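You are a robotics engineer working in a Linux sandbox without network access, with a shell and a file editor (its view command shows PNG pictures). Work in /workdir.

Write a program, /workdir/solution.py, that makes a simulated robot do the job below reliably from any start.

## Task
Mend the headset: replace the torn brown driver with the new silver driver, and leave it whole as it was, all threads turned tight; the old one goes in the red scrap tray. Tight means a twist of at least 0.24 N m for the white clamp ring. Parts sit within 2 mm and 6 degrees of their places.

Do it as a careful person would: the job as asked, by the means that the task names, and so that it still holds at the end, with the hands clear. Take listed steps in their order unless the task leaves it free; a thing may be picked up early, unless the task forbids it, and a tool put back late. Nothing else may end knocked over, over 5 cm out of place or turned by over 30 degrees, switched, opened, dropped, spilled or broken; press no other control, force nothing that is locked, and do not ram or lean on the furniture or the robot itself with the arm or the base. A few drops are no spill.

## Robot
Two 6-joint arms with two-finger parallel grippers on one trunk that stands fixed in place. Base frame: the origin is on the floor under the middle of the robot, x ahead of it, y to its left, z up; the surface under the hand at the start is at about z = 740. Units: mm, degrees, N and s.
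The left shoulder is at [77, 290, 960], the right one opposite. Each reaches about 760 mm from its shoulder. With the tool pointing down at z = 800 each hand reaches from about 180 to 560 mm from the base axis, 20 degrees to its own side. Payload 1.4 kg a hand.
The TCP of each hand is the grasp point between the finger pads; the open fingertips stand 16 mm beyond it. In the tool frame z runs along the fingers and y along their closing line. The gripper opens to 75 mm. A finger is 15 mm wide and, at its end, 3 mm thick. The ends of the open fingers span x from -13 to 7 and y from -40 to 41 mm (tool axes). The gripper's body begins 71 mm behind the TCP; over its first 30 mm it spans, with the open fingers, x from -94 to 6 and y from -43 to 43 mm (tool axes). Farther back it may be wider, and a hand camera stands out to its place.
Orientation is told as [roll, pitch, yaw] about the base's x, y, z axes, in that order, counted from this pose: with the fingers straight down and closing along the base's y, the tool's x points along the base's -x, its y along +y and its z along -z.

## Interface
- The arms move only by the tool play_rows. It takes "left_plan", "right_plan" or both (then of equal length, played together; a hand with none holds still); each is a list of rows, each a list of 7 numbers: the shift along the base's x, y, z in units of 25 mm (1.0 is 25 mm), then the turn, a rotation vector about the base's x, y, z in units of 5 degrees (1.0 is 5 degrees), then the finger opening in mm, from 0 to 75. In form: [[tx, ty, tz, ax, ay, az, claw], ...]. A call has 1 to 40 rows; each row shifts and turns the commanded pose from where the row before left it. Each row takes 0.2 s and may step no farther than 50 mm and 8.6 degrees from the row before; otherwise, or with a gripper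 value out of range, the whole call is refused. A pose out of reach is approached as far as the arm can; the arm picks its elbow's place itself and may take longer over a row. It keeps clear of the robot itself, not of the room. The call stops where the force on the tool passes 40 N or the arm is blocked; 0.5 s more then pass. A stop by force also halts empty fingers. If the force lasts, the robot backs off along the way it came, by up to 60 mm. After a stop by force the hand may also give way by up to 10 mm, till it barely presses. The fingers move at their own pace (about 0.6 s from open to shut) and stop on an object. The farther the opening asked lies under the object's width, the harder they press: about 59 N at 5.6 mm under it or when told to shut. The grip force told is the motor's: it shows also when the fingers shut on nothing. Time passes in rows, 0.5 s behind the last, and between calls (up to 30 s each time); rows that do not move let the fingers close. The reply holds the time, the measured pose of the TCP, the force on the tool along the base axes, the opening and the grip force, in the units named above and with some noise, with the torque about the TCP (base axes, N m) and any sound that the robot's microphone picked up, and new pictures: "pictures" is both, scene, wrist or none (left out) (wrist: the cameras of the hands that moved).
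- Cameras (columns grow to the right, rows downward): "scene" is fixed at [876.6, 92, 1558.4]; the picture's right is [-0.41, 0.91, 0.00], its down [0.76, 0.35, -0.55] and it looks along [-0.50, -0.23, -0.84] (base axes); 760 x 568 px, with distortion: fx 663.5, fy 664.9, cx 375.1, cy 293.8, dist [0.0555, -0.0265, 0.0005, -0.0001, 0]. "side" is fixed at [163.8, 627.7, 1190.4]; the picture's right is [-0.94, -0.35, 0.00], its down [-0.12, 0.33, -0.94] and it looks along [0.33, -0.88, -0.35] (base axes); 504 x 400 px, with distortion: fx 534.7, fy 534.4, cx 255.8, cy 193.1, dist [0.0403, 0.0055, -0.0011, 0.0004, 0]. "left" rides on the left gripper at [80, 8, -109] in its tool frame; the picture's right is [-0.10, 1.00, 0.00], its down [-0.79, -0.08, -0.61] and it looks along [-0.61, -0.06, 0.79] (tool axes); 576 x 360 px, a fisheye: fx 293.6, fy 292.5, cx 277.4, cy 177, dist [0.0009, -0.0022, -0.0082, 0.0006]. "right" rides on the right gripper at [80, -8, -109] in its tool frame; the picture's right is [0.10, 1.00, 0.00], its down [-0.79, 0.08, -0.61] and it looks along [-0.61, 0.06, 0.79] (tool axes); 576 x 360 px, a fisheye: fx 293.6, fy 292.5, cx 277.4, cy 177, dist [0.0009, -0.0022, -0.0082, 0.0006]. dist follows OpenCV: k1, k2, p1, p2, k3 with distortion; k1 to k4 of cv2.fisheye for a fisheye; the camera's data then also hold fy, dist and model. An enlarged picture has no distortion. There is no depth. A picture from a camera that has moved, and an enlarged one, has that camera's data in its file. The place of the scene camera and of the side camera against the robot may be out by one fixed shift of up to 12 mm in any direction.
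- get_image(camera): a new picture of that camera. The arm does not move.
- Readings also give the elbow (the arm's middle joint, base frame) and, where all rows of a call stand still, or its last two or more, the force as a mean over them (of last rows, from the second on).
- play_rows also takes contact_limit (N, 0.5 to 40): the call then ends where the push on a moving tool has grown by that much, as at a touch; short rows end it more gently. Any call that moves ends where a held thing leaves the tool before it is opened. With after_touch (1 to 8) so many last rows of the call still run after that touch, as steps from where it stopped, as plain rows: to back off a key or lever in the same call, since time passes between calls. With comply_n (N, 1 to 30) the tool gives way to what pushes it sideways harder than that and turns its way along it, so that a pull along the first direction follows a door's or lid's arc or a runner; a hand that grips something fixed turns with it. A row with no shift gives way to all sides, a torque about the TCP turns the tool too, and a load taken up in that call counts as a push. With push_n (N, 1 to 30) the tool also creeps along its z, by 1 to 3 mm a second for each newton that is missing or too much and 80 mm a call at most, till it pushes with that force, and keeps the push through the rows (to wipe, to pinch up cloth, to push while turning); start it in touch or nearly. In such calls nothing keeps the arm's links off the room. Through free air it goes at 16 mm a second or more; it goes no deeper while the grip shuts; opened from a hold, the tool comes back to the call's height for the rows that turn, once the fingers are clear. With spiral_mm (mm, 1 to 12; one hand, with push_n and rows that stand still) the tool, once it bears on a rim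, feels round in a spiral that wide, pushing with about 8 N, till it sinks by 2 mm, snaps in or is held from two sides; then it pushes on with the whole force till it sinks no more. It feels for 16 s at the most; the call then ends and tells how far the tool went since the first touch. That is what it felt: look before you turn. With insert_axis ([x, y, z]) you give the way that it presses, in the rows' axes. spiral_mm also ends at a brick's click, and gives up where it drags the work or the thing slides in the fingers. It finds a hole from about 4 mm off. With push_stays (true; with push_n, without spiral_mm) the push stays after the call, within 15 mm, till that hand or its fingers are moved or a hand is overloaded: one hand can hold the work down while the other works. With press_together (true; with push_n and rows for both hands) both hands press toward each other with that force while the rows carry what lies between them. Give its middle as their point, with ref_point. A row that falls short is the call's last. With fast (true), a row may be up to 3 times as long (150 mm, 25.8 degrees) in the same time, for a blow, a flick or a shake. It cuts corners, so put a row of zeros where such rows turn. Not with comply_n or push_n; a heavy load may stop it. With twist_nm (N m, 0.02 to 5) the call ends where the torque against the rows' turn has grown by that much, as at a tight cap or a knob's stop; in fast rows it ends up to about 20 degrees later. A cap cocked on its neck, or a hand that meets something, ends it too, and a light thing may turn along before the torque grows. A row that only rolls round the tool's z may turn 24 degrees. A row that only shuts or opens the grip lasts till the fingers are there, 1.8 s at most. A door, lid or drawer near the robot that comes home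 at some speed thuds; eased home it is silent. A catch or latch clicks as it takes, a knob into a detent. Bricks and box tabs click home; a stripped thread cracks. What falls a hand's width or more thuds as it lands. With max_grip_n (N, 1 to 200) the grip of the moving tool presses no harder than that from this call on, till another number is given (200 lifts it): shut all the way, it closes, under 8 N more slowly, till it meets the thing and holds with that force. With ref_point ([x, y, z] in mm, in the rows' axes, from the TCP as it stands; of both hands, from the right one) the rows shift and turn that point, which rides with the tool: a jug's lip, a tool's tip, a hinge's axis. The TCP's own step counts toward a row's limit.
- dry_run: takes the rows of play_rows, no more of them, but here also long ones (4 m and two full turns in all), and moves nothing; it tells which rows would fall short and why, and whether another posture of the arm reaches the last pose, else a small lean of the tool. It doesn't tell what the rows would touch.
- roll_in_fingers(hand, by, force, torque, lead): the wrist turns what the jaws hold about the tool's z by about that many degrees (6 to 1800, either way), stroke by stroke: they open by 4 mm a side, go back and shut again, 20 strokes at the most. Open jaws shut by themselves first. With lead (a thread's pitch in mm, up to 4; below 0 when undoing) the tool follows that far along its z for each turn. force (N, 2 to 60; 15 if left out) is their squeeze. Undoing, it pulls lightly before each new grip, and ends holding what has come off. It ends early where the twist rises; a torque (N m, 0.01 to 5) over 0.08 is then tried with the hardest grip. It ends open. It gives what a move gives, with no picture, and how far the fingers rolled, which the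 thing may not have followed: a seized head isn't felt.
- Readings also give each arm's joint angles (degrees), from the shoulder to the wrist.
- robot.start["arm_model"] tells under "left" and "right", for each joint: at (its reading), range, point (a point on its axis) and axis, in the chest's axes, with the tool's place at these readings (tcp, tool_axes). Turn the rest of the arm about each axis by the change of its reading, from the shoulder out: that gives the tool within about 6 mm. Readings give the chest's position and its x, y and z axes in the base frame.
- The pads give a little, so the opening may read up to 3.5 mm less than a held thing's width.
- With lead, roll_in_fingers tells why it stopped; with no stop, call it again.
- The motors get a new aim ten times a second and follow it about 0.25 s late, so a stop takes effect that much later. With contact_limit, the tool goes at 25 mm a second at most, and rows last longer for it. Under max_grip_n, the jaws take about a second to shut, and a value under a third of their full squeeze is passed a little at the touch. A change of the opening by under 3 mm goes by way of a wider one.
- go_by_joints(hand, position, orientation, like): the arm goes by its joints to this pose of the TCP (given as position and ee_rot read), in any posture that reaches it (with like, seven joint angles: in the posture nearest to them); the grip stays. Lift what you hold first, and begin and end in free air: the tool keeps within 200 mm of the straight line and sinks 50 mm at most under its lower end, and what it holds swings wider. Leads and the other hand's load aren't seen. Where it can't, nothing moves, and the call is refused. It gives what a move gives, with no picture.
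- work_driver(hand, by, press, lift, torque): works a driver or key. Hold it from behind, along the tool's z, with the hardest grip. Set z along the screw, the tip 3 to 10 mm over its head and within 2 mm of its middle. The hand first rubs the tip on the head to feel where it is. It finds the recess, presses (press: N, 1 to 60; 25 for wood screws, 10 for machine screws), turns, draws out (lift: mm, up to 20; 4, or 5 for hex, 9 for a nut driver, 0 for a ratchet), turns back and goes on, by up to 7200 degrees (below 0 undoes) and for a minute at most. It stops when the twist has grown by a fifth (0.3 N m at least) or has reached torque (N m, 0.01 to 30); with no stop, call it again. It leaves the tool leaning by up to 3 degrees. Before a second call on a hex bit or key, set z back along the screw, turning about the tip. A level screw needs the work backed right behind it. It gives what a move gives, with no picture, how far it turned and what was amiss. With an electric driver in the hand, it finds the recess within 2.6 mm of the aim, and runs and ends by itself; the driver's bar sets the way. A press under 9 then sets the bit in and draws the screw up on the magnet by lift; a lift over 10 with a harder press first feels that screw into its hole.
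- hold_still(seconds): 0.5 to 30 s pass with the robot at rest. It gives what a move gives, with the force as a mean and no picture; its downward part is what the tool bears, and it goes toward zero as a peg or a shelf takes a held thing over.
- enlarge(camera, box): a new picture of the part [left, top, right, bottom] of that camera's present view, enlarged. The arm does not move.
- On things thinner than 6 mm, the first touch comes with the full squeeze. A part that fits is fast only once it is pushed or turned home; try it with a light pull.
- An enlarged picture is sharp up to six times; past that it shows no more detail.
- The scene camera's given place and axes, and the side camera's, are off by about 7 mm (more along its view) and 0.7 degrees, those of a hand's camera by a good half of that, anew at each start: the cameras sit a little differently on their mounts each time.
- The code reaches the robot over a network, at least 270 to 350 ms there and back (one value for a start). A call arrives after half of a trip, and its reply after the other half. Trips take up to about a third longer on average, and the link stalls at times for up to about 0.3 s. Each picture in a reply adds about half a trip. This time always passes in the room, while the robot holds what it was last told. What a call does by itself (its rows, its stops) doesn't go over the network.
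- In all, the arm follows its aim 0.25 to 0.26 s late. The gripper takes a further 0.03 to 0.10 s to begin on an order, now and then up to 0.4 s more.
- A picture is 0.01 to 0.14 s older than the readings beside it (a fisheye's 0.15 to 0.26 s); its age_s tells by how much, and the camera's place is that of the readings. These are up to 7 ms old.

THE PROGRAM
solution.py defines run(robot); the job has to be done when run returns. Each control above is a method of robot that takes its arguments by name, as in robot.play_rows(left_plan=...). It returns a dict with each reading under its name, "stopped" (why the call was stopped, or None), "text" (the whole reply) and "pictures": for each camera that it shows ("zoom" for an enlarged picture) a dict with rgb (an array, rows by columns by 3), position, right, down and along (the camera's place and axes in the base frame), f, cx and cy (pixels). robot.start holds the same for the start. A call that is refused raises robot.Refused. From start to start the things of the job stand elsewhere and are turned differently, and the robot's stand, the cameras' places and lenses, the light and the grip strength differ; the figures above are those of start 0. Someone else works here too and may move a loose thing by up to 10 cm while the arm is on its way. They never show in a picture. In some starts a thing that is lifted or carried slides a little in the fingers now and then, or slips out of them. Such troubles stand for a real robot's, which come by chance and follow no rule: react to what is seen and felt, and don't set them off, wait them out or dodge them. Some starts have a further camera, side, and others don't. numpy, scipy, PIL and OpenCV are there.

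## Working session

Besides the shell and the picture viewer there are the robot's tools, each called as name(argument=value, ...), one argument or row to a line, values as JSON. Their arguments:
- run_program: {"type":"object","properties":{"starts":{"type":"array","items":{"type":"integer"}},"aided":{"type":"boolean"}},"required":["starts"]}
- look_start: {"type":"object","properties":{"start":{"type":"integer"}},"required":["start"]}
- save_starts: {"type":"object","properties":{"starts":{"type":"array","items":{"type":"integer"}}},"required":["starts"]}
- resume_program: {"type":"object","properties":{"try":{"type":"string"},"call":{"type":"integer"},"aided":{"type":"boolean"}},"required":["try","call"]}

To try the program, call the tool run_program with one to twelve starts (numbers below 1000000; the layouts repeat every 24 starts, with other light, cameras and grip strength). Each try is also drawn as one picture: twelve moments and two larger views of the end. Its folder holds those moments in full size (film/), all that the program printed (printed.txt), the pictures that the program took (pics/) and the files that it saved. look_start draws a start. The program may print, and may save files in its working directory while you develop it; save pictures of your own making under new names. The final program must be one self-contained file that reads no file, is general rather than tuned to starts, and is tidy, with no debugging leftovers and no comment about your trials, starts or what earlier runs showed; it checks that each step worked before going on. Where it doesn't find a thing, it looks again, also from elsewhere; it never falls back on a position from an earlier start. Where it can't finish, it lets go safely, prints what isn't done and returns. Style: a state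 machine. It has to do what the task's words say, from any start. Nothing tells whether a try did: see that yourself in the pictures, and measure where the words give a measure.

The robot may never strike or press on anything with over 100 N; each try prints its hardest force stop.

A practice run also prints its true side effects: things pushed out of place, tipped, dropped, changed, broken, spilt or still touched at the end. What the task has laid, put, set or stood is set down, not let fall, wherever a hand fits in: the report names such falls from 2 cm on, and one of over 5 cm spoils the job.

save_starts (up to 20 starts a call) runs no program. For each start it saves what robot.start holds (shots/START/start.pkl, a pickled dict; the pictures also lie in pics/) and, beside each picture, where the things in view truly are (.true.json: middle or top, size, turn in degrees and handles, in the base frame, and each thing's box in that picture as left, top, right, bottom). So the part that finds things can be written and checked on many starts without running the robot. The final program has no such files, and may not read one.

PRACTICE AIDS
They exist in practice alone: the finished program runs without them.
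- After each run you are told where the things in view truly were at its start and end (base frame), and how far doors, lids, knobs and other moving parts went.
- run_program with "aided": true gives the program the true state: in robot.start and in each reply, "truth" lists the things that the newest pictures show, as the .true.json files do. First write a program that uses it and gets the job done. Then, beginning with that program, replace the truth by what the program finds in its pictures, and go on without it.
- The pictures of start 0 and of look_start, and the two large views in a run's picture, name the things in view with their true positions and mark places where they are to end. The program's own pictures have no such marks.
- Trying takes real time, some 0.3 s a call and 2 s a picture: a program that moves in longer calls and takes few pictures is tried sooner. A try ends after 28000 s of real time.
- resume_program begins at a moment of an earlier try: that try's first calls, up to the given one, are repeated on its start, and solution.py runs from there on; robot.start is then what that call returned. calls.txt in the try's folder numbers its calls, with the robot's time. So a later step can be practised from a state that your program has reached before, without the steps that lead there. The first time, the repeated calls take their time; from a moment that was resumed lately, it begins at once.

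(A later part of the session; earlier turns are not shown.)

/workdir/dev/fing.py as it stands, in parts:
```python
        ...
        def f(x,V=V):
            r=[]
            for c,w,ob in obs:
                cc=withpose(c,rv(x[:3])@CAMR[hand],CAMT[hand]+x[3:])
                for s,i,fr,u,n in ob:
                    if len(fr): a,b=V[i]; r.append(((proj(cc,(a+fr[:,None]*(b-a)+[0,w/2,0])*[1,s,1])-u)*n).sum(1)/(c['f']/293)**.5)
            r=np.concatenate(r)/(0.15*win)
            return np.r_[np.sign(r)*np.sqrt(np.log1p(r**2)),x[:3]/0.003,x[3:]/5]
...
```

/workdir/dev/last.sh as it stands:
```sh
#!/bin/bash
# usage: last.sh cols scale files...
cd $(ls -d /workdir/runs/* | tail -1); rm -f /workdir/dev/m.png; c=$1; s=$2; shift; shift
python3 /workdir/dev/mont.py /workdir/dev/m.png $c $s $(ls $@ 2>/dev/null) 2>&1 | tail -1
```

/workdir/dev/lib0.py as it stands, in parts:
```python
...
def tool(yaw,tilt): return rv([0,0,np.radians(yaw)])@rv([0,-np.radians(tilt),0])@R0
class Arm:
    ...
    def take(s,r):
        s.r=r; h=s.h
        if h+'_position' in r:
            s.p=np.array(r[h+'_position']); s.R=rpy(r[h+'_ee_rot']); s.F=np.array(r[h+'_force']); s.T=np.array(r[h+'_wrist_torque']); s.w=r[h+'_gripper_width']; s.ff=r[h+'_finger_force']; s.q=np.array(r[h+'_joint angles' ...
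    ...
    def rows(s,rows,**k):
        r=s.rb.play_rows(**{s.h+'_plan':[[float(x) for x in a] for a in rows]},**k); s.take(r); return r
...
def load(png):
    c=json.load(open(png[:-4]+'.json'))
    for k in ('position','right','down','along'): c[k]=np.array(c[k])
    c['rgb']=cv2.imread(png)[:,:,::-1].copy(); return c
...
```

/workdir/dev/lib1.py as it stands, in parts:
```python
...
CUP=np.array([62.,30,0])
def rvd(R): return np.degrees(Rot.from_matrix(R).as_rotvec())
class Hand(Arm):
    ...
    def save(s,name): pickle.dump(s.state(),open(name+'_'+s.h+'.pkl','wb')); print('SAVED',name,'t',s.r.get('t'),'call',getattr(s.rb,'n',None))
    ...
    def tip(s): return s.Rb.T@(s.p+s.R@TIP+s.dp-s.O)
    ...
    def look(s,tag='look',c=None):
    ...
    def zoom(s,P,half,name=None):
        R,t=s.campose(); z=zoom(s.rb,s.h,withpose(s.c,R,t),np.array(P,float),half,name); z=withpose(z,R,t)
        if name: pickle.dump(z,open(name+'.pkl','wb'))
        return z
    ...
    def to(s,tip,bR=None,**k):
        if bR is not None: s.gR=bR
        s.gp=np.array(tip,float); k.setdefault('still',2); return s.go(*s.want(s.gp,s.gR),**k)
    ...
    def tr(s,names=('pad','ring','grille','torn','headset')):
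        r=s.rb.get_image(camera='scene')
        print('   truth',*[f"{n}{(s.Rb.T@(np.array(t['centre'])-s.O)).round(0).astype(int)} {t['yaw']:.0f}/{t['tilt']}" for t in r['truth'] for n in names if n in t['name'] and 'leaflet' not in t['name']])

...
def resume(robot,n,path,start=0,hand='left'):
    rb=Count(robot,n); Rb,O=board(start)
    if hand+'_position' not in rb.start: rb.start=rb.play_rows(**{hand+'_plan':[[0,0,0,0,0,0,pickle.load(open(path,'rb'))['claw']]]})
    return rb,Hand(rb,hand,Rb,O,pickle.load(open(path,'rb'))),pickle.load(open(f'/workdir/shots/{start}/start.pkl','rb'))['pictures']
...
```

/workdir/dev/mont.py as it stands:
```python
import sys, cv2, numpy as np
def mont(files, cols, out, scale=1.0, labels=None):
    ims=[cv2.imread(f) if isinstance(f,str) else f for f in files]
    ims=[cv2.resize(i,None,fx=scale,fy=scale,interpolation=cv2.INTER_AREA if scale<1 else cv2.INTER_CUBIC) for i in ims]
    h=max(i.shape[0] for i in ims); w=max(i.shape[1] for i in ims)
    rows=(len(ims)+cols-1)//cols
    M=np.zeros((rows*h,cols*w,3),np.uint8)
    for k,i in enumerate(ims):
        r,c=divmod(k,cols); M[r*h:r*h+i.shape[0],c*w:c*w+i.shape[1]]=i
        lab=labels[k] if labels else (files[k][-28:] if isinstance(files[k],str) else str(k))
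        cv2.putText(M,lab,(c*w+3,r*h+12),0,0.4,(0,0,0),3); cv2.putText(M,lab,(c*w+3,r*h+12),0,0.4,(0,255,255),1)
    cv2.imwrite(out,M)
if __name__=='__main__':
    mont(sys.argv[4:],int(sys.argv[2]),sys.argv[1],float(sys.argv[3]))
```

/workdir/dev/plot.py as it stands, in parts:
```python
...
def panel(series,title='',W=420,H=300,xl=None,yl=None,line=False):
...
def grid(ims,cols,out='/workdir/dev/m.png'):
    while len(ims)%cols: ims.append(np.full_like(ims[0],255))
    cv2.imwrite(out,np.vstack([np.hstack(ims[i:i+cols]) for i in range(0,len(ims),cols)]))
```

View /workdir/dev/m.png

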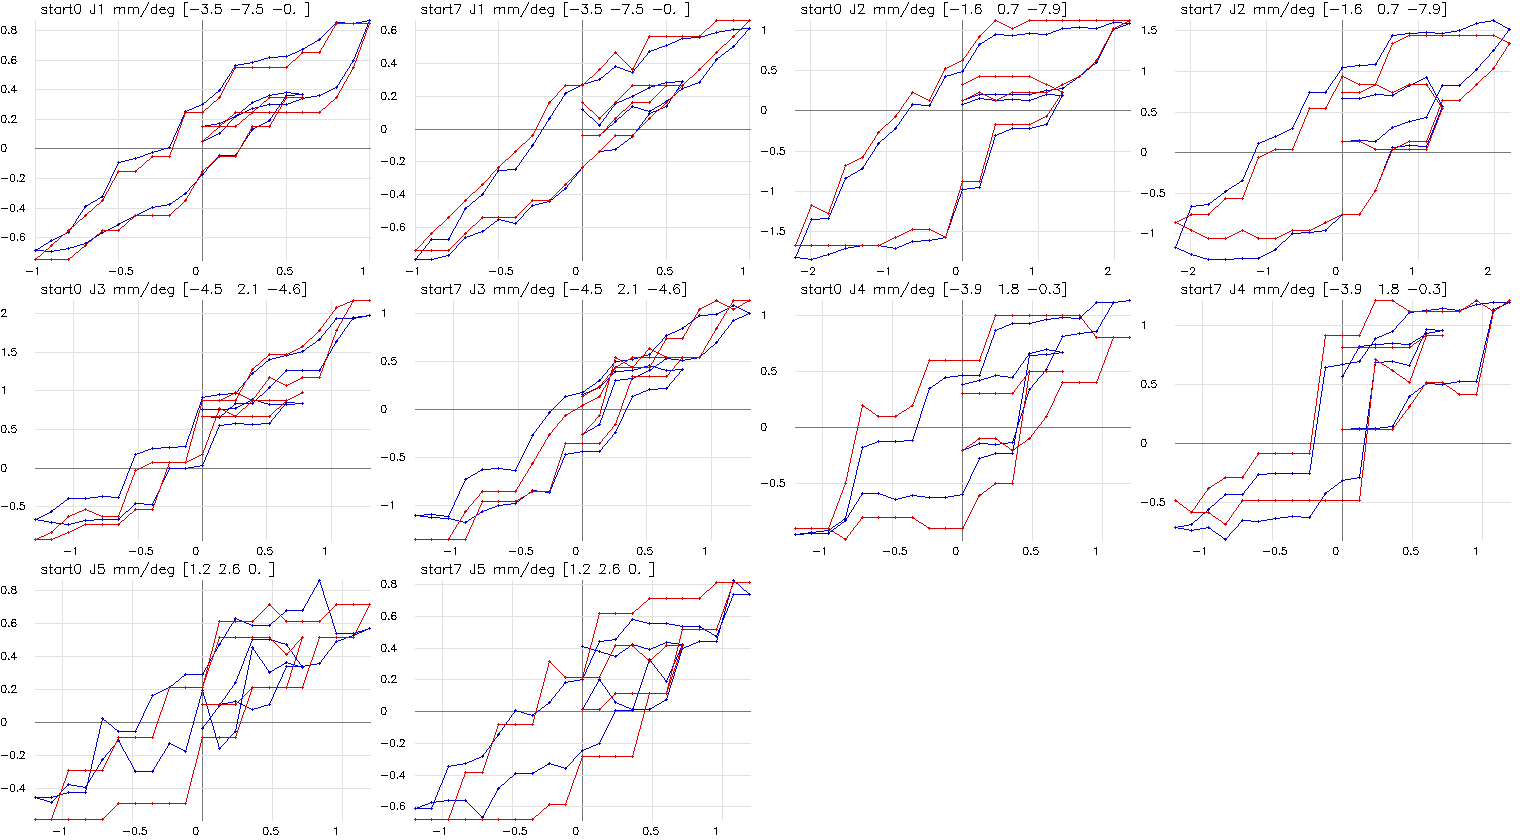

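```bash
cd /workdir; cat > solution.py <<'E'
import sys; sys.path.insert(0,'/workdir/dev')
from lib1 import *
def run(robot):
    A=Arm(robot,'left'); K=Kin(robot.start,'left'); log=[]; rng=np.random.default_rng(0)
    p0=np.array([490,100,850.]); R0_=tool(-25,14)
    A.go(p0,R0_,claw=60,still=2); q0=K.ik(p0,R0_,A.q[K.idx])[0]
    def rowto(q):
        p,R,_,_=K.fk(q); r=[*((p-A.cp)/25),*(rvd(R@A.cR.T)/5),60]; A.cp,A.cR=p,R; return r
    J=K.fk(q0)[2]; up=np.degrees(np.linalg.solve(J,[0,0,1,0,0,0.])); print('up',up*10)
    E=np.eye(6)
    tests={'J4 1.5 a':(E[3]*1.5,(1,0,0)),'J4 1.5 b':(E[3]*1.5,(1,1,0,0)),'J4 1.5 c':(E[3]*1.5,(1,1,.5,0,0)),'J4 1.5 d':(E[3]*1.5,(1,1,.5,.15,0,0)),
      'J3 1.5 a':(-E[2]*1.5,(1,0,0)),'J3 1.5 c':(-E[2]*1.5,(1,1,.5,0,0)),'J34 c':((E[3]-E[2])*1.5,(1,1,.5,0,0)),'J34 d':((E[3]-E[2])*2.5,(1,1,.5,.15,0,0)),
      'J2 3.5':(-E[1]*3.5,(1,1,.5,0,0)),'up40 fast':(up*40,(1,1,.5,0,0)),'up40 slow':(up*40,(1,1,*np.linspace(1,0,9)[1:],0))}
    for name,(v,prof) in tests.items():
        out=[]
        for i in range(16):
            q=q0+rng.uniform(-.3,.3,6)*(np.abs(v)>.3)
            A.rows([rowto(q+a*v) for a in prof]); out.append(np.r_[A.q[K.idx][1:4]-q[1:4],(A.p-A.cp)@[.906,-.423,0],(A.p-A.cp)[2]])
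        out=np.array(out)[2:]; print(f'{name:10s}','mean',out.mean(0),'sd',out.std(0))
E
```

```text
(no output)
```

run_program(
  starts=[0,7],
)

```text
start 0: the program ran to its end; ended at 334 s after 177 calls; force stops 0; side effects: none; picture: runs/016_start0/film.png
truly, at the start (base frame, mm): new silver driver middle [424.0, -84.0, 760.0], turned -74.0 degrees; copper grille middle [497.0, 95.0, 789.0], turned -90.0 degrees; white clamp ring middle [497.0, 95.0, 787.0], turned -90.0 degrees; grey ear pad middle [497.0, 95.0, 793.0], turned -90.0 degrees; torn brown driver middle [497.0, 95.0, 783.0], turned -90.0 degrees; scrap top [395.0, -215.0, 756.0], turned -90.0 degrees; one-ear headset middle [437.0, 97.0, 768.0], turned -90.0 degrees; red scrap tray middle [395.0, -215.0, 763.0], turned -90.0 degrees; teal work board middle [435.0, 65.0, 756.0], turned -90.0 degrees
truly, at the end (base frame, mm): new silver driver middle [424.0, -84.0, 760.0], turned -74.0 degrees; copper grille middle [497.0, 95.0, 789.0], turned -90.0 degrees; white clamp ring middle [497.0, 95.0, 787.0], turned -90.0 degrees; grey ear pad middle [497.0, 95.0, 793.0], turned -90.0 degrees; torn brown driver middle [497.0, 95.0, 783.0], turned -90.0 degrees; scrap top [395.0, -215.0, 756.0], turned -90.0 degrees; one-ear headset middle [437.0, 97.0, 768.0], turned -90.0 degrees; teal work board middle [435.0, 65.0, 756.0], turned -90.0 degrees; red scrap tray middle [395.0, -215.0, 763.0], turned -90.0 degrees; headset leaflet middle [783.0, -31.0, 873.0], turned -80.0 degrees
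go         t=3.1 left p=[486.3  99.9 850. ] rpy=[  0.2 -13.6 -24.7] err=[-3.7 -0.1  0. ] [0.34 0.28 0.35] F=[-3.9  1.1 -0.8] T=[ 0.04  0.   -0.01] w=59.9 ff=0.0 stop=None
up [-0.   -0.51 -1.41  1.92  0.   -0.  ]
J4 1.5 a   mean [-0.14 -0.1   0.47 -0.94  1.64] sd [0.06 0.16 0.23 0.74 0.34]
J4 1.5 b   mean [-0.07 -0.11  0.48 -1.23  0.78] sd [0.06 0.2  0.22 1.27 0.9 ]
J4 1.5 c   mean [-0.02  0.13  0.36 -1.97 -0.68] sd [0.03 0.08 0.14 0.46 0.41]
J4 1.5 d   mean [-0.02  0.31  0.35 -2.89 -1.41] sd [0.03 0.17 0.18 0.84 0.68]
J3 1.5 a   mean [-0.06  0.41 -0.34 -0.37 -1.35] sd [0.05 0.23 0.16 0.83 0.88]
J3 1.5 c   mean [-0.12  0.14 -0.3   0.87  0.3 ] sd [0.03 0.29 0.18 1.22 1.27]
J34 c      mean [-0.11  0.12 -0.02 -0.26  0.28] sd [0.04 0.33 0.27 0.79 1.37]
J34 d      mean [-0.11 -0.23  0.34 -0.03  1.72] sd [0.04 0.24 0.2  0.5  0.95]
J2 3.5     mean [-1.    0.09  0.19  0.73  7.53] sd [0.15 0.16 0.19 0.45 1.39]
up40 fast  mean [-0.8  -0.45  0.44  2.02  8.33] sd [0.16 0.37 0.28 0.69 1.22]
up40 slow  mean [-0.88 -0.72  1.09  0.65  9.92] sd [0.2  0.26 0.22 0.56 0.98]

start 7: the program ran to its end; ended at 337 s after 177 calls; force stops 0; side effects: none; picture: runs/016_start7/film.png
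truly, at the start (base frame, mm): new silver driver middle [525.0, 12.0, 760.0], turned -110.0 degrees; copper grille middle [497.0, 195.0, 789.0], turned -90.0 degrees; white clamp ring middle [497.0, 195.0, 787.0], turned -90.0 degrees; grey ear pad middle [497.0, 195.0, 793.0], turned -90.0 degrees; torn brown driver middle [497.0, 195.0, 783.0], turned -90.0 degrees; scrap top [422.0, -57.0, 756.0], turned -179.0 degrees; red scrap tray middle [422.0, -57.0, 763.0], turned -179.0 degrees; one-ear headset middle [437.0, 197.0, 768.0], turned -90.0 degrees; teal work board middle [435.0, 165.0, 756.0], turned -90.0 degrees
truly, at the end (base frame, mm): new silver driver middle [525.0, 12.0, 760.0], turned -110.0 degrees; copper grille middle [497.0, 195.0, 789.0], turned -90.0 degrees; white clamp ring middle [497.0, 195.0, 787.0], turned -90.0 degrees; grey ear pad middle [497.0, 195.0, 793.0], turned -90.0 degrees; torn brown driver middle [497.0, 195.0, 783.0], turned -90.0 degrees; scrap top [422.0, -57.0, 756.0], turned -179.0 degrees; one-ear headset middle [437.0, 197.0, 768.0], turned -90.0 degrees; teal work board middle [435.0, 165.0, 756.0], turned -90.0 degrees; red scrap tray middle [422.0, -57.0, 763.0], turned -179.0 degrees; headset leaflet middle [744.0, 149.0, 873.0], turned -97.0 degrees
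go         t=3.3 left p=[486.7 103.7 849.9] rpy=[  0.  -13.6 -24.4] err=[-3.3  3.7 -0.1] [0.17 0.36 0.6 ] F=[-3.2  2.  -0.9] T=[-0.04 -0.03  0.04] w=59.9 ff=0.1 stop=None
up [ 0.   -0.51 -1.41  1.92  0.   -0.  ]
J4 1.5 a   mean [-0.22  0.04  0.46 -1.59  1.52] sd [0.11 0.22 0.21 1.08 0.4 ]
J4 1.5 b   mean [ 0.01 -0.33  0.42 -0.02  1.43] sd [0.06 0.12 0.26 1.01 0.37]
J4 1.5 c   mean [ 0.06 -0.15  0.52 -1.5   0.05] sd [0.03 0.13 0.24 1.08 0.54]
J4 1.5 d   mean [ 0.05  0.12  0.46 -2.56 -1.01] sd [0.04 0.18 0.22 1.11 0.76]
J3 1.5 a   mean [-0.07  0.5  -0.34 -0.9  -1.66] sd [0.06 0.25 0.15 1.19 0.94]
J3 1.5 c   mean [-0.09 -0.04 -0.18  1.15  1.  ] sd [0.05 0.4  0.26 1.38 1.61]
J34 c      mean [-0.09 -0.34  0.35  0.47  2.18] sd [0.05 0.37 0.27 0.89 1.4 ]
J34 d      mean [-0.07 -0.51  0.48  0.73  2.83] sd [0.05 0.44 0.31 1.1  1.7 ]
J2 3.5     mean [-0.99 -0.06  0.34  0.87  8.13] sd [0.29 0.26 0.21 1.22 2.19]
up40 fast  mean [-0.43 -1.4   1.05  3.43  9.61] sd [0.19 0.41 0.29 1.14 1.09]
up40 slow  mean [-0.79 -0.93  1.19  1.11 10.28] sd [0.11 0.31 0.34 0.64 1.71]
```

```bash
cd /workdir/dev; cat > t1.py <<'E'
import pickle,sys
from plot import *
ims=[]
for j in (0,1,2,3):
  for st in (0,7):
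    L=[l for l in pickle.load(open(f'/workdir/runs/015_start{st}/id.pkl','rb')) if l[0]==j]
    c=np.array([l[1] for l in L]); qr=np.array([l[2] for l in L]); tau=np.array([l[7].T@np.r_[l[5]/1000,l[6]] for l in L])
    ims.append(panel([((c-qr)[:,j],-tau[:,j])],f'start{st} J{j+1} torque vs deflection',W=380,H=240,line=True))
for st in (0,7):
  for j in (2,3):
    L=[l for l in pickle.load(open(f'/workdir/runs/015_start{st}/id.pkl','rb')) if l[0]==j]
    c=np.array([l[1] for l in L]); qr=np.array([l[2] for l in L]); x=np.arange(len(L))
    ims.append(panel([(x,qr[:,k]-c[0,k]) for k in (1,2,3)]+[(x,c[:,j]-c[0,j])],f'start{st} sweep J{j+1}: J2 b,J3 r,J4 g',W=380,H=240,line=True))
grid(ims,4)
E
python3 t1.py
```

```text
(no output)
```

View /workdir/dev/m.png

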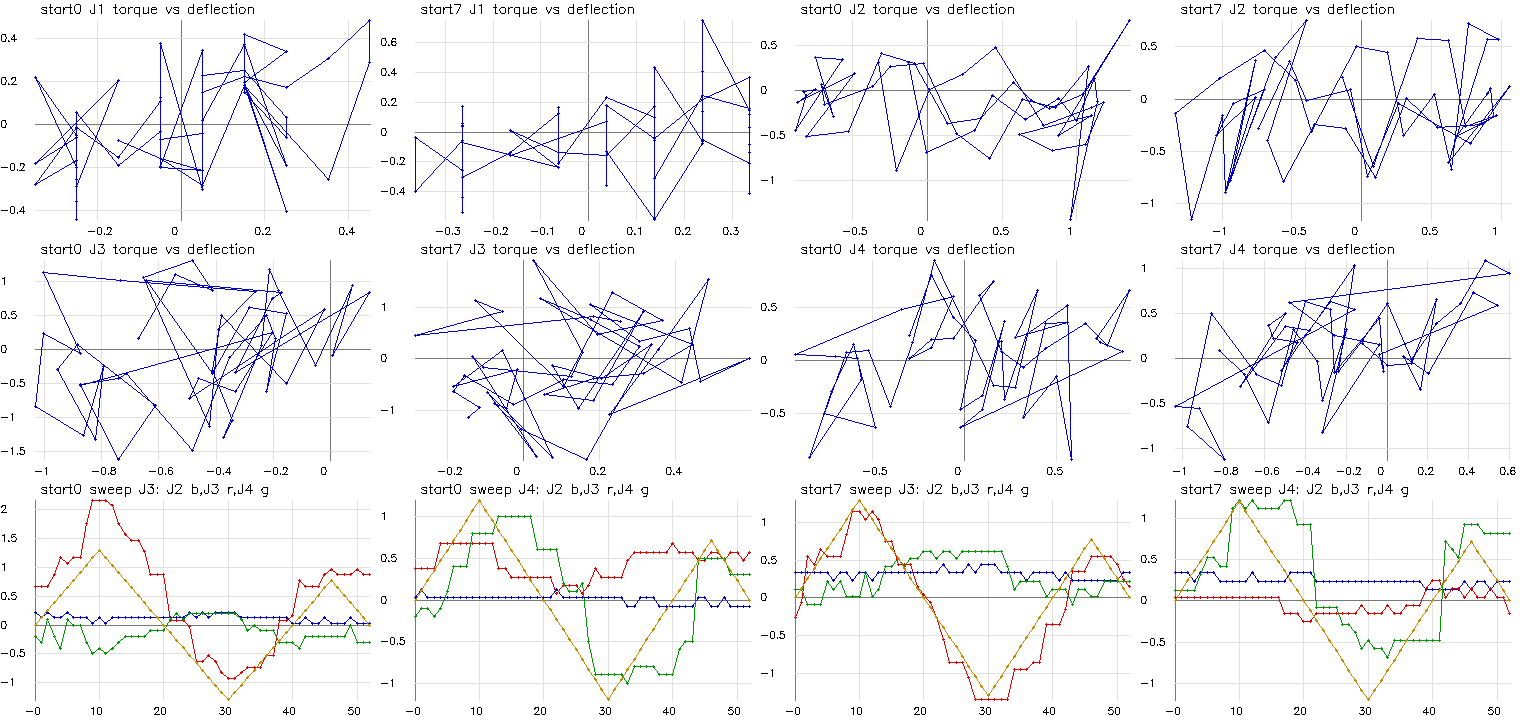

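```bash
cd /workdir; cat > solution.py <<'E'
import sys; sys.path.insert(0,'/workdir/dev')
from lib1 import *
def run(robot):
    A=Arm(robot,'left'); K=Kin(robot.start,'left')
    p0=np.array([490,100,890.]); R0_=tool(-25,14)
    def sh(t): print(f'{t:6s}',A.r['t'],'err',A.p-A.cp,'dq',A.q[K.idx]-K.ik(A.cp,A.cR,A.q[K.idx])[0],'F',A.F,'T',A.T)
    A.go(p0,R0_,claw=60,still=2,tag=''); sh('go'); print(A.r['text'][:900])
    for i in range(4): A.take(robot.hold_still(seconds=.5)); sh('hold')
    for i in range(4): A.rows([[0,0,0,0,0,0,60]]); sh('zero')
    A.by([0,0,-40],step=5,tag=''); sh('down')
    for i in range(3): A.take(robot.hold_still(seconds=1)); sh('hold')
    for i in range(3): A.rows([[0,0,0,0,0,0,60]]); sh('zero')
    for i in range(14): A.by([0,0,2],tag=''); sh('up2')
    for i in range(2): A.rows([[0,0,0,0,0,0,60]]*10); sh('zero10')
E
```

```text
(no output)
```

run_program(
  starts=[0],
)

```text
start 0: the program ran to its end; ended at 43 s after 32 calls; force stops 0; side effects: none; picture: runs/017_start0/film.png
truly, at the start (base frame, mm): new silver driver middle [424.0, -84.0, 760.0], turned -74.0 degrees; copper grille middle [497.0, 95.0, 789.0], turned -90.0 degrees; white clamp ring middle [497.0, 95.0, 787.0], turned -90.0 degrees; grey ear pad middle [497.0, 95.0, 793.0], turned -90.0 degrees; torn brown driver middle [497.0, 95.0, 783.0], turned -90.0 degrees; scrap top [395.0, -215.0, 756.0], turned -90.0 degrees; one-ear headset middle [437.0, 97.0, 768.0], turned -90.0 degrees; red scrap tray middle [395.0, -215.0, 763.0], turned -90.0 degrees; teal work board middle [435.0, 65.0, 756.0], turned -90.0 degrees
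truly, at the end (base frame, mm): new silver driver middle [424.0, -84.0, 760.0], turned -74.0 degrees; copper grille middle [497.0, 95.0, 789.0], turned -90.0 degrees; white clamp ring middle [497.0, 95.0, 787.0], turned -90.0 degrees; grey ear pad middle [497.0, 95.0, 793.0], turned -90.0 degrees; torn brown driver middle [497.0, 95.0, 783.0], turned -90.0 degrees; scrap top [395.0, -215.0, 756.0], turned -90.0 degrees; one-ear headset middle [437.0, 97.0, 768.0], turned -90.0 degrees; teal work board middle [435.0, 65.0, 756.0], turned -90.0 degrees; red scrap tray middle [395.0, -215.0, 763.0], turned -90.0 degrees; headset leaflet middle [783.0, -31.0, 873.0], turned -80.0 degrees
 [-0.5 -2.3  8.2] dq [ 0.35 -0.94 -0.21  0.55  0.31  0.44] F [-0.2 -0.2  0.9] T [0.02 0.02 0.03]
hold   18.3 err [-0.5 -2.1  8.1] dq [ 0.35 -0.84 -0.21  0.55  0.31  0.44] F [-1.4 -1.3  0.7] T [-0.01  0.02  0.06]
hold   20.1 err [-0.6 -2.   7.9] dq [ 0.35 -0.84 -0.21  0.55  0.31  0.44] F [-0.2 -0.8  0.4] T [ 0.05  0.   -0.01]
zero   21.1 err [-0.6 -1.9  7.8] dq [ 0.35 -0.84 -0.21  0.55  0.31  0.44] F [-0.1 -0.1  1.9] T [0.06 0.05 0.  ]
zero   22.1 err [-0.3 -1.9  7.5] dq [ 0.25 -0.84 -0.21  0.55  0.31  0.44] F [ 0.4 -0.7  1.9] T [0.01 0.04 0.06]
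zero   23.2 err [-0.3 -1.8  7.4] dq [ 0.25 -0.84 -0.21  0.55  0.31  0.44] F [ 0.2 -0.1  0.8] T [0.03 0.06 0.04]
up2    24.2 err [-0.3 -1.7  5.5] dq [ 0.25 -0.73  0.06  0.18  0.31  0.44] F [-1.4  0.   0.3] T [ 0.01 -0.04  0.02]
up2    25.2 err [-0.3 -1.8  3.6] dq [ 0.25 -0.63  0.35 -0.21  0.31  0.44] F [ 0.8 -1.7  0. ] T [0.02 0.   0.04]
up2    26.3 err [-0.4 -1.6  1.5] dq [ 0.25 -0.54  0.64 -0.59  0.31  0.44] F [-0.9  0.7  0.7] T [ 0.01 -0.01  0.  ]
up2    27.2 err [-1.7 -1.3 -0.2] dq [ 0.25 -0.44  0.83 -0.48  0.31  0.44] F [-4.4  1.5 -1.2] T [ 0.01 -0.03  0.01]
up2    28.3 err [-1.5 -1.2 -0.9] dq [ 0.35 -0.36  0.84 -0.57  0.31  0.44] F [-3.4  0.  -1.2] T [-0.02 -0.02  0.05]
up2    29.3 err [-2.4 -0.9 -2.9] dq [ 0.25 -0.29  1.09 -0.8   0.31  0.44] F [-4.2  1.  -1.1] T [-0.04 -0.01  0.  ]
up2    30.3 err [-2.1 -0.9 -2.1] dq [ 0.25 -0.19  0.77 -0.47  0.31  0.44] F [-2.1  1.8 -1.4] T [-0.02 -0.06  0.01]
up2    31.3 err [-2.6 -0.6 -3.7] dq [ 0.25 -0.04  0.93 -0.49  0.31  0.44] F [-3.8  1.  -1.4] T [-0.05 -0.05 -0.01]
up2    32.3 err [-2.3 -1.1 -3.5] dq [ 0.25 -0.06  0.86 -0.6   0.31  0.44] F [-1.9  0.8 -3. ] T [ 0.   -0.05 -0.02]
up2    33.4 err [-1.9 -0.7 -3.6] dq [ 0.25  0.12  0.57 -0.39  0.31  0.44] F [-2.4  1.2 -1.6] T [-0.04 -0.06  0.04]
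up2    34.4 err [-1.7 -0.5 -4.1] dq [ 0.25  0.19  0.61 -0.39  0.31  0.34] F [-1.2  1.2 -0.3] T [ 0.   -0.08  0.02]
up2    35.4 err [-2.5 -0.4 -6. ] dq [ 0.25  0.24  0.98 -0.62  0.31  0.44] F [-1.7  0.  -0.8] T [ 0.01 -0.04  0.04]
up2    36.4 err [-3.1  0.3 -7.3] dq [ 0.25  0.3   1.14 -0.63  0.31  0.34] F [-1.1  0.9 -0.5] T [-0.02 -0.02  0.03]
up2    37.4 err [-2.3 -0.2 -6.6] dq [ 0.15  0.35  0.9  -0.55  0.31  0.34] F [-1.3  1.  -1.2] T [-0.01 -0.04  0.02]
zero10 40.2 err [-2.1 -0.2 -6.3] dq [ 0.15  0.35  0.8  -0.55  0.31  0.34] F [-1.4  1.2 -1. ] T [-0.03  0.    0.06]
zero10 43.0 err [-1.9 -0.2 -6.1] dq [ 0.15  0.35  0.8  -0.55  0.31  0.34] F [-2.   0.6 -1.6] T [ 0.02 -0.04  0.01]
```

```bash
cd /workdir; cat > solution.py <<'E'
import sys; sys.path.insert(0,'/workdir/dev')
from lib1 import *
def run(robot):
    A=Arm(robot,'left'); rng=np.random.default_rng(0); out=[]
    A.go([490,100,890.],tool(-25,14),claw=60,tag=''); a=np.radians(-25); B=np.array([[np.cos(a),np.sin(a),0],[-np.sin(a),np.cos(a),0],[0,0,1]])
    for gain,stp in ((.5,2),(.9,2),(.7,1.2)):
      log=[]
      for k in range(8):
        g=np.array([490,100,835.])+rng.uniform(-8,8,3)
        A.go(g+[0,0,45],tag=''); A.go(g+[0,0,4],step=8,tag=''); tr=[B@(A.p-g)]
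        for i in range(25):
            e=g-A.p
            if e[2]>-.6: break
            A.by([e[0]*gain,e[1]*gain,max(-stp,e[2]*.8)],tag=''); tr.append(B@(A.p-g))
        log.append(np.array(tr))
      out.append(log); f=np.array([t[-1] for t in log]); print(gain,stp,'n',np.mean([len(t) for t in log]),'final mean',f.mean(0),'sd',f.std(0))
    pickle.dump(out,open('id.pkl','wb'))
E
cat > dev/t1.py <<'E'
import pickle,sys
from plot import *
ims=[]
for st in (0,7):
  for ax in (0,1):
    for log in pickle.load(open(f'/workdir/runs/018_start{st}/id.pkl','rb')):
      ims.append(panel([(t[:,2],t[:,ax]) for t in log],f'start{st} {["radial","lateral"][ax]} vs z',W=420,H=220,line=True,xl=(-3,18),yl=(-4,4)))
grid(ims,3)
E
```

```text
(no output)
```

run_program(
  starts=[0,7],
)

```text
start 0: the program ran to its end; ended at 298 s after 259 calls; force stops 0; side effects: none; picture: runs/018_start0/film.png
truly, at the start (base frame, mm): new silver driver middle [424.0, -84.0, 760.0], turned -74.0 degrees; copper grille middle [497.0, 95.0, 789.0], turned -90.0 degrees; white clamp ring middle [497.0, 95.0, 787.0], turned -90.0 degrees; grey ear pad middle [497.0, 95.0, 793.0], turned -90.0 degrees; torn brown driver middle [497.0, 95.0, 783.0], turned -90.0 degrees; scrap top [395.0, -215.0, 756.0], turned -90.0 degrees; one-ear headset middle [437.0, 97.0, 768.0], turned -90.0 degrees; red scrap tray middle [395.0, -215.0, 763.0], turned -90.0 degrees; teal work board middle [435.0, 65.0, 756.0], turned -90.0 degrees
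truly, at the end (base frame, mm): new silver driver middle [424.0, -84.0, 760.0], turned -74.0 degrees; copper grille middle [497.0, 95.0, 789.0], turned -90.0 degrees; white clamp ring middle [497.0, 95.0, 787.0], turned -90.0 degrees; grey ear pad middle [497.0, 95.0, 793.0], turned -90.0 degrees; torn brown driver middle [497.0, 95.0, 783.0], turned -90.0 degrees; scrap top [395.0, -215.0, 756.0], turned -90.0 degrees; one-ear headset middle [437.0, 97.0, 768.0], turned -90.0 degrees; teal work board middle [435.0, 65.0, 756.0], turned -90.0 degrees; red scrap tray middle [395.0, -215.0, 763.0], turned -90.0 degrees; headset leaflet middle [783.0, -31.0, 873.0], turned -80.0 degrees
0.5 2 n 7.75 final mean [-0.47 -0.03 -0.13] sd [0.88 0.38 0.52]
0.9 2 n 8.125 final mean [-0.33  0.05 -1.  ] sd [0.92 0.24 2.14]
0.7 1.2 n 13.375 final mean [-0.47 -0.04 -0.04] sd [0.64 0.45 0.54]

start 7: the program ran to its end; ended at 289 s after 246 calls; force stops 0; side effects: none; picture: runs/018_start7/film.png
truly, at the start (base frame, mm): new silver driver middle [525.0, 12.0, 760.0], turned -110.0 degrees; copper grille middle [497.0, 195.0, 789.0], turned -90.0 degrees; white clamp ring middle [497.0, 195.0, 787.0], turned -90.0 degrees; grey ear pad middle [497.0, 195.0, 793.0], turned -90.0 degrees; torn brown driver middle [497.0, 195.0, 783.0], turned -90.0 degrees; scrap top [422.0, -57.0, 756.0], turned -179.0 degrees; red scrap tray middle [422.0, -57.0, 763.0], turned -179.0 degrees; one-ear headset middle [437.0, 197.0, 768.0], turned -90.0 degrees; teal work board middle [435.0, 165.0, 756.0], turned -90.0 degrees
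truly, at the end (base frame, mm): new silver driver middle [525.0, 12.0, 760.0], turned -110.0 degrees; copper grille middle [497.0, 195.0, 789.0], turned -90.0 degrees; white clamp ring middle [497.0, 195.0, 787.0], turned -90.0 degrees; grey ear pad middle [497.0, 195.0, 793.0], turned -90.0 degrees; torn brown driver middle [497.0, 195.0, 783.0], turned -90.0 degrees; scrap top [422.0, -57.0, 756.0], turned -179.0 degrees; one-ear headset middle [437.0, 197.0, 768.0], turned -90.0 degrees; teal work board middle [435.0, 165.0, 756.0], turned -90.0 degrees; red scrap tray middle [422.0, -57.0, 763.0], turned -179.0 degrees; headset leaflet middle [744.0, 149.0, 873.0], turned -97.0 degrees
0.5 2 n 7.625 final mean [-0.11 -0.15 -0.36] sd [0.55 0.34 0.65]
0.9 2 n 7.625 final mean [-0.33  0.1  -0.14] sd [0.82 0.17 0.57]
0.7 1.2 n 12.375 final mean [-0.4  -0.1  -0.49] sd [1.06 0.38 1.04]
```

```bash
cd /workdir/dev; rm m.png; python3 t1.py
```

```text
(no output)
```

View /workdir/dev/m.png

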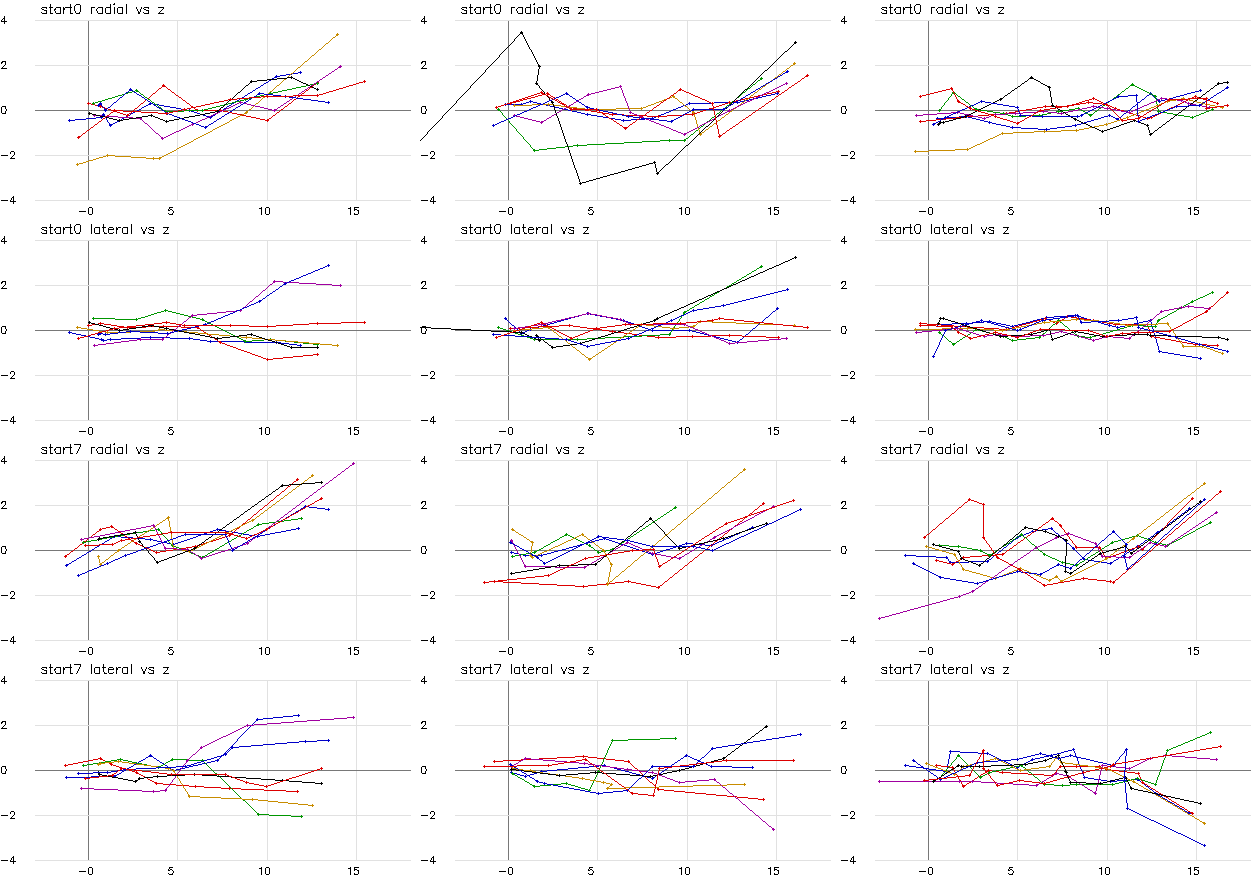

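```bash
cd /workdir; cat > dev/lib2.py <<'E'
from lib1 import *
def over(L,g,R=None,h=30,claw=None):
    g=np.array(g,float)
    if L.tip[2]<g[2]+h+15: L.by([0,0,g[2]+h+35-L.tip[2]],tag='')
    L.to(g+[0,0,h+25],R,claw=claw,tag='',still=0); L.by([0,0,-33],step=11,tag=''); L.look('over')
def lower(L,g,looks=(12,5),stall=12,v=True):
    g=np.array(g,float); looks=list(looks); idle=0; tr=[]
    for i in range(40):
        e=g-L.tip
        if looks and -e[2]<looks[0]:
            while looks and -e[2]<looks[0]: looks.pop(0)
            L.look('  lower'); e=g-L.tip
        if e[2]>-.6 or idle>stall: break
        dz=max(-np.clip(-.4*e[2],2,8),.8*e[2]); z=L.tip[2]
        L.by(L.Rb@[*np.clip(.5*e[:2],-2,2),dz],tag=''); idle=idle-dz if z-L.tip[2]<.5 else 0; tr.append(L.tip-g)
    if v: print('lower',g,'path',*[t.round(1) for t in tr[-9:]],'F',L.F,'idle',idle)
    return L.tip-g
E
cat > solution.py <<'E'
import sys; sys.path.insert(0,'/workdir/dev')
from lib2 import *
def run(robot):
    rb,L,S=resume(robot,221,'/workdir/runs/010_start0/un_left.pkl')
    C=np.array([63.3,32.7,0.]); N=('ring','grille','torn'); R=tool(-25,12)
    L.by([0,0,30],tag=''); over(L,[50,230,6],R); lower(L,[50,230,0],looks=()); L.tr(N)
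    L.go(claw=66,still=2,tag=''); L.by([0,0,70],tag=''); over(L,C+[0,0,36],claw=58); L.zoom(C+[0,0,35],75,'a')
    lower(L,C+[0,0,35.8]); L.look(); L.zoom(C+[0,0,35],90,'b')
    L.go(claw=0,still=4); L.look(); L.tr(N); L.by([0,0,55],step=5,still=2); L.look(); L.tr(N); L.zoom(L.tip,80,'c')
    L.by([0,0,20],tag=''); over(L,[50,310,3]); lower(L,[50,310,0],looks=()); L.look(); L.tr(N)
    L.go(claw=58,still=2,tag=''); L.by([0,0,90],tag=''); over(L,C+[0,0,36],claw=44.5); L.zoom(C+[0,0,35],75,'e')
    lower(L,C+[0,0,35]); L.look(); L.zoom(C+[0,0,35],90,'f'); zoom(rb,'side',S['side'],L.O+CUP+[0,0,35],34,'g')
    L.go(claw=0,still=4); L.look(); L.tr(N); L.by([0,0,55],step=5,still=2); L.look(); L.tr(N); L.zoom(L.tip-[0,0,15],100,'h'); zoom(rb,'side',S['side'],L.O+CUP+[0,0,50],34,'i')
    L.to(C+[-40,20,100],tag=''); L.look(); L.zoom(C+[0,0,30],60,'j'); L.save('drv')
E
```

```text
(no output)
```

resume_program(
  try="010_start0",
  call=221,
  aided=true,
)

```text
start 0: the program ran to its end; ended at 536 s after 88 calls; force stops 0; side effects: hs torn is still touched; picture: runs/019_start0/film.png
truly, at the start (base frame, mm): new silver driver middle [424.0, -84.0, 760.0], turned -74.0 degrees; copper grille middle [497.0, 95.0, 789.0], turned -90.0 degrees; white clamp ring middle [497.0, 95.0, 787.0], turned -90.0 degrees; grey ear pad middle [497.0, 95.0, 793.0], turned -90.0 degrees; torn brown driver middle [497.0, 95.0, 783.0], turned -90.0 degrees; scrap top [395.0, -215.0, 756.0], turned -90.0 degrees; one-ear headset middle [437.0, 97.0, 768.0], turned -90.0 degrees; red scrap tray middle [395.0, -215.0, 763.0], turned -90.0 degrees; teal work board middle [435.0, 65.0, 756.0], turned -90.0 degrees
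truly, at the end (base frame, mm): new silver driver middle [424.0, -84.0, 760.0], turned -74.0 degrees; copper grille middle [487.0, 376.0, 755.0], turned -85.0 degrees; white clamp ring middle [488.0, 294.0, 760.0], turned -55.0 degrees; grey ear pad middle [391.0, 318.0, 767.0], turned -64.0 degrees; torn brown driver middle [459.0, 118.0, 836.0], turned -86.0 degrees; scrap top [395.0, -215.0, 756.0], turned -90.0 degrees; one-ear headset middle [438.0, 98.0, 768.0], turned -89.0 degrees; teal work board middle [435.0, 65.0, 756.0], turned -90.0 degrees; red scrap tray middle [395.0, -215.0, 763.0], turned -90.0 degrees; headset leaflet middle [783.0, -31.0, 873.0], turned -80.0 degrees
1] n=249
  lower tip=[62.5 31.1 43.4] rpy=[ -1.7 -12.  -24.6] dp=[ 0.9 -2.4  0.1] n=223
  lower tip=[62.  31.3 40.5] rpy=[ -1.7 -12.1 -24.6] dp=[ 0.5 -2.7  0.3] n=228
lower [63.3 32.7 35.8] path [ 0.5 -2.2 13.4] [-0.4 -1.   7.8] [-0.9 -1.2  4.4] [-1.  -0.4  2.1] [-1.4 -0.7 -0.2] F [-0.9  0.9  0.7] idle 0
look tip=[61.6 31.6 35.2] rpy=[ -1.7 -11.8 -24.6] dp=[ 0.2 -3.1 -0. ] n=230
go t=463.8 tip=[62.2 32.5 35.1] yaw=-24.6 err=[-0.2 -1.5 -0.8] 0.1 F=[-1.6 -0.3  2.3] T=[-0.05  0.03  0.02] w=43.2 ff=59.3 
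look tip=[62.1 32.4 35.3] rpy=[ -1.4 -11.8 -24.6] dp=[ 0.1 -3.2  0.1] n=219
   truth grille[63 31 37] -86/0 ring[ 53 229   8] -55/0 torn[63 32 31] -88/0
go t=469.6 tip=[58.3 34.6 71.9] yaw=-24.7 err=[ -3.6   0.5 -19.2] 0.1 F=[ 0.  -0.8 -1.1] T=[-0.04 -0.02  0.02] w=43.2 ff=59.0 
look tip=[58.2 34.5 71. ] rpy=[ -1.5 -10.  -24.6] dp=[-0.1 -3.2 -1. ] n=266
   truth grille[60 33 73] -86/2 ring[ 53 229   8] -55/0 torn[63 32 31] -86/0
over tip=[ 56.2 313.4  28.3] rpy=[  1.7 -12.9 -25. ] dp=[2.2 0.2 2. ] n=156
lower [ 50. 310.   0.] path [0.7 1.  4.5] [1.2 1.1 3. ] [1.2 1.  2.9] [1.2 0.7 2.7] [1.2 0.7 2.7] [1.1 0.6 2.7] [1.1 0.6 2.5] [1.1 0.3 2.2] [1.1 0.3 2.2] F [1.3 1.2 9.7] idle 13.78514980158925
look tip=[ 51.  312.4   3. ] rpy=[  1.9 -13.1 -25. ] dp=[2.  2.4 2.8] n=91
   truth grille[ 52 311   5] -85/4 ring[ 53 229   8] -55/0 torn[63 32 31] -86/0
over tip=[64.  27.8 57.2] rpy=[ -1.5 -12.  -24.9] dp=[ 0.9 -1.8  0.1] n=253
  lower tip=[62.2 28.6 42.6] rpy=[ -1.5 -11.8 -24.9] dp=[ 0.  -3.5  0. ] n=242
  lower tip=[63.2 33.  36.5] rpy=[ -1.5 -11.7 -24.6] dp=[ 0.4 -3.4  0.1] n=236
lower [63.3 32.7 35. ] path [ 0.7 -4.  13.3] [-0.1 -2.5  7.8] [-1.2 -3.9  6.3] [-0.4  0.2  1.5] [0.4 0.1 1.2] [0.7 0.3 1. ] [ 0.3  0.2 -0.2] F [0.4 0.5 1.7] idle 0
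look tip=[63.6 33.  34.7] rpy=[ -1.4 -11.9 -24.7] dp=[ 0.4 -3.3 -0. ] n=236
go t=522.5 tip=[64.1 32.  35.3] yaw=-24.8 err=[ 2.4 -2.4  2. ] 0.3 F=[ 1.1 -2.   3. ] T=[0.1  0.02 0.03] w=38.3 ff=59.4 
look tip=[63.9 32.  35.7] rpy=[ -1.6 -12.3 -24.8] dp=[ 0.2 -3.3  0.4] n=232
   truth grille[ 52 311   3] -85/0 ring[ 53 229   8] -55/0 torn[64 31 31] -86/2
go t=528.2 tip=[58.2 35.6 70.1] yaw=-24.8 err=[ -2.9   1.  -18.6] 0.3 F=[-0.2 -0.4 -1.6] T=[-0.03 -0.07  0.03] w=38.3 ff=59.0 
look tip=[57.5 35.3 69.1] rpy=[ -1.6 -10.3 -24.8] dp=[-0.5 -3.6 -0.7] n=289
   truth grille[ 52 311   3] -85/0 ring[ 53 229   8] -55/0 torn[57 35 65] -86/2
look tip=[24.4 53.7 88.8] rpy=[ -0.7 -11.2 -24.8] dp=[ 0.5 -2.9 -0. ] n=310
SAVED drv t 534.1 call 309
```

```bash
cd /workdir; dev/last.sh 3 0.75 a.png b.png c.png e.png f.png g.png h.png i.png j.png
```

```text
(no output)
```

View /workdir/dev/m.png

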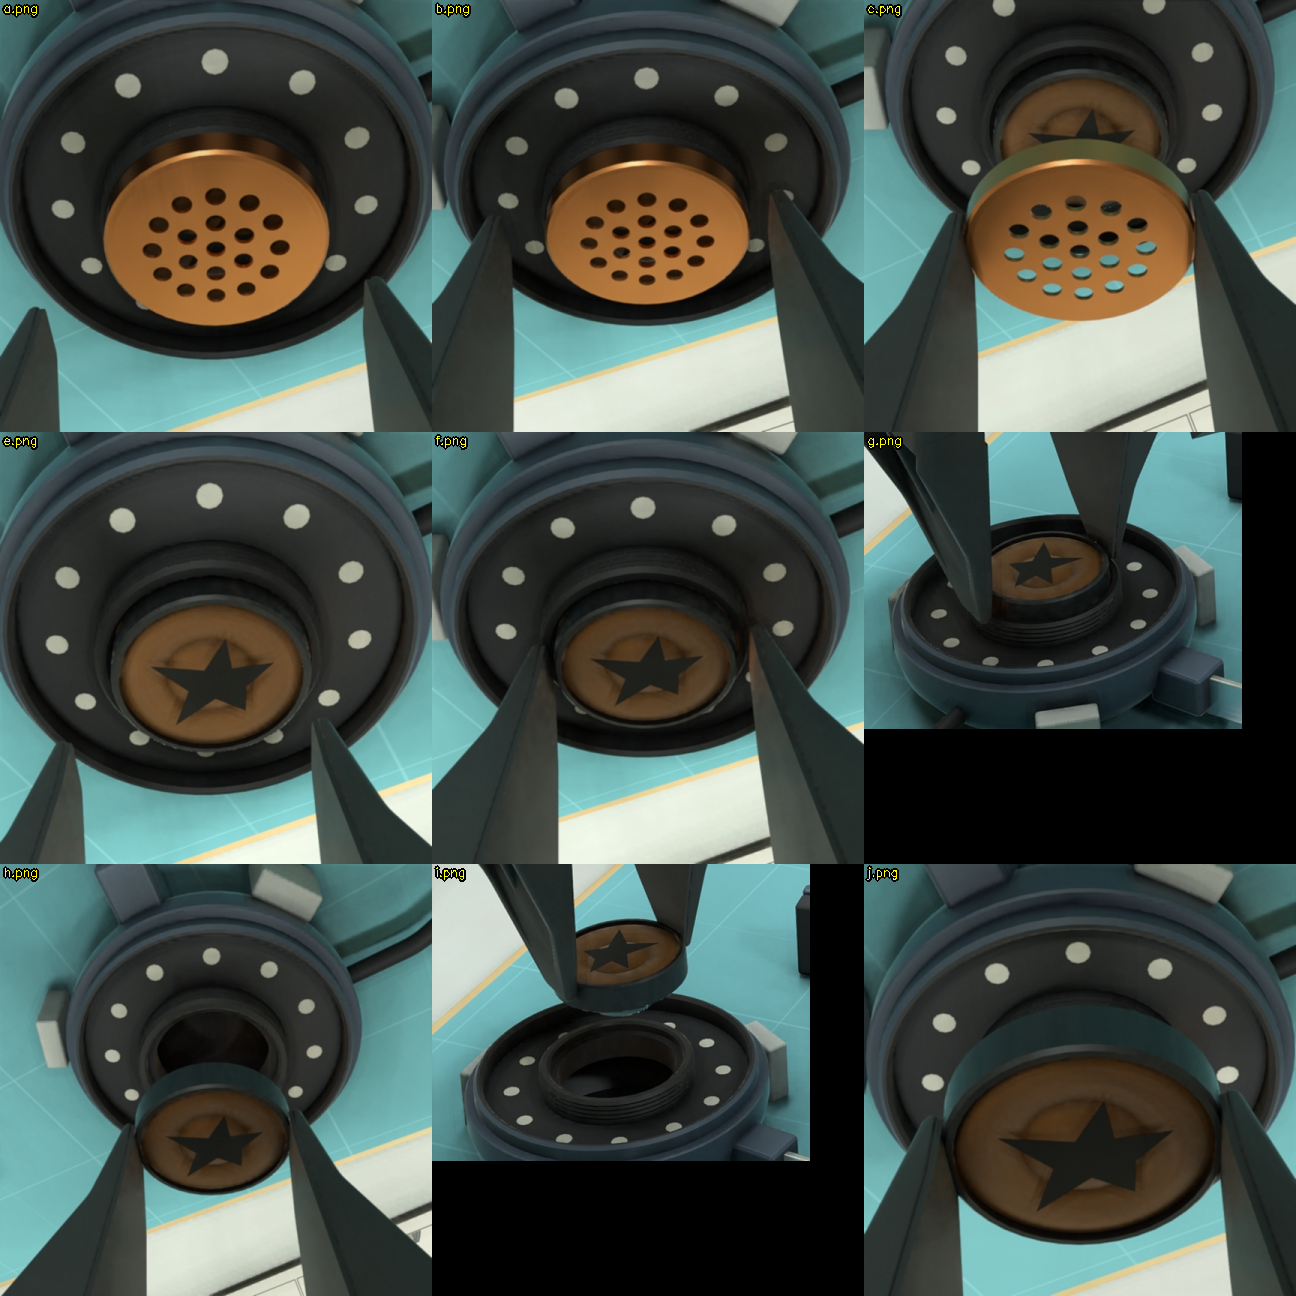

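```bash
cd /workdir/runs; ls 00[4-9]*/*.png 01[01]*/*.png | grep -v film | tr '\n' ' '; python3 ../dev/mont.py ../dev/m.png 6 0.42 $(ls 00[4578]*/*.png 010*/*.png | grep -v film | head -30)
```

```text
004_start0/cup.png 004_start0/f0.png 004_start0/f40.png 004_start0/scene_open.png 004_start0/side_90.png 004_start0/side_m90.png 004_start0/side_open.png 005_start0/prof.png 005_start0/prof_side.png 005_start0/tip25_-1.png 005_start0/tip25_1.png 005_start0/tip50_-1.png 005_start0/tip50_1.png 005_start0/tip75_-1.png 005_start0/tip75_1.png 007_start0/a.png 007_start0/b.png 007_start0/c.png 008_start0/a.png 008_start0/b.png 008_start0/c.png 008_start0/d.png 009_start0/a.png 010_start0/a.png 010_start0/b.png 010_start0/c.png 
```

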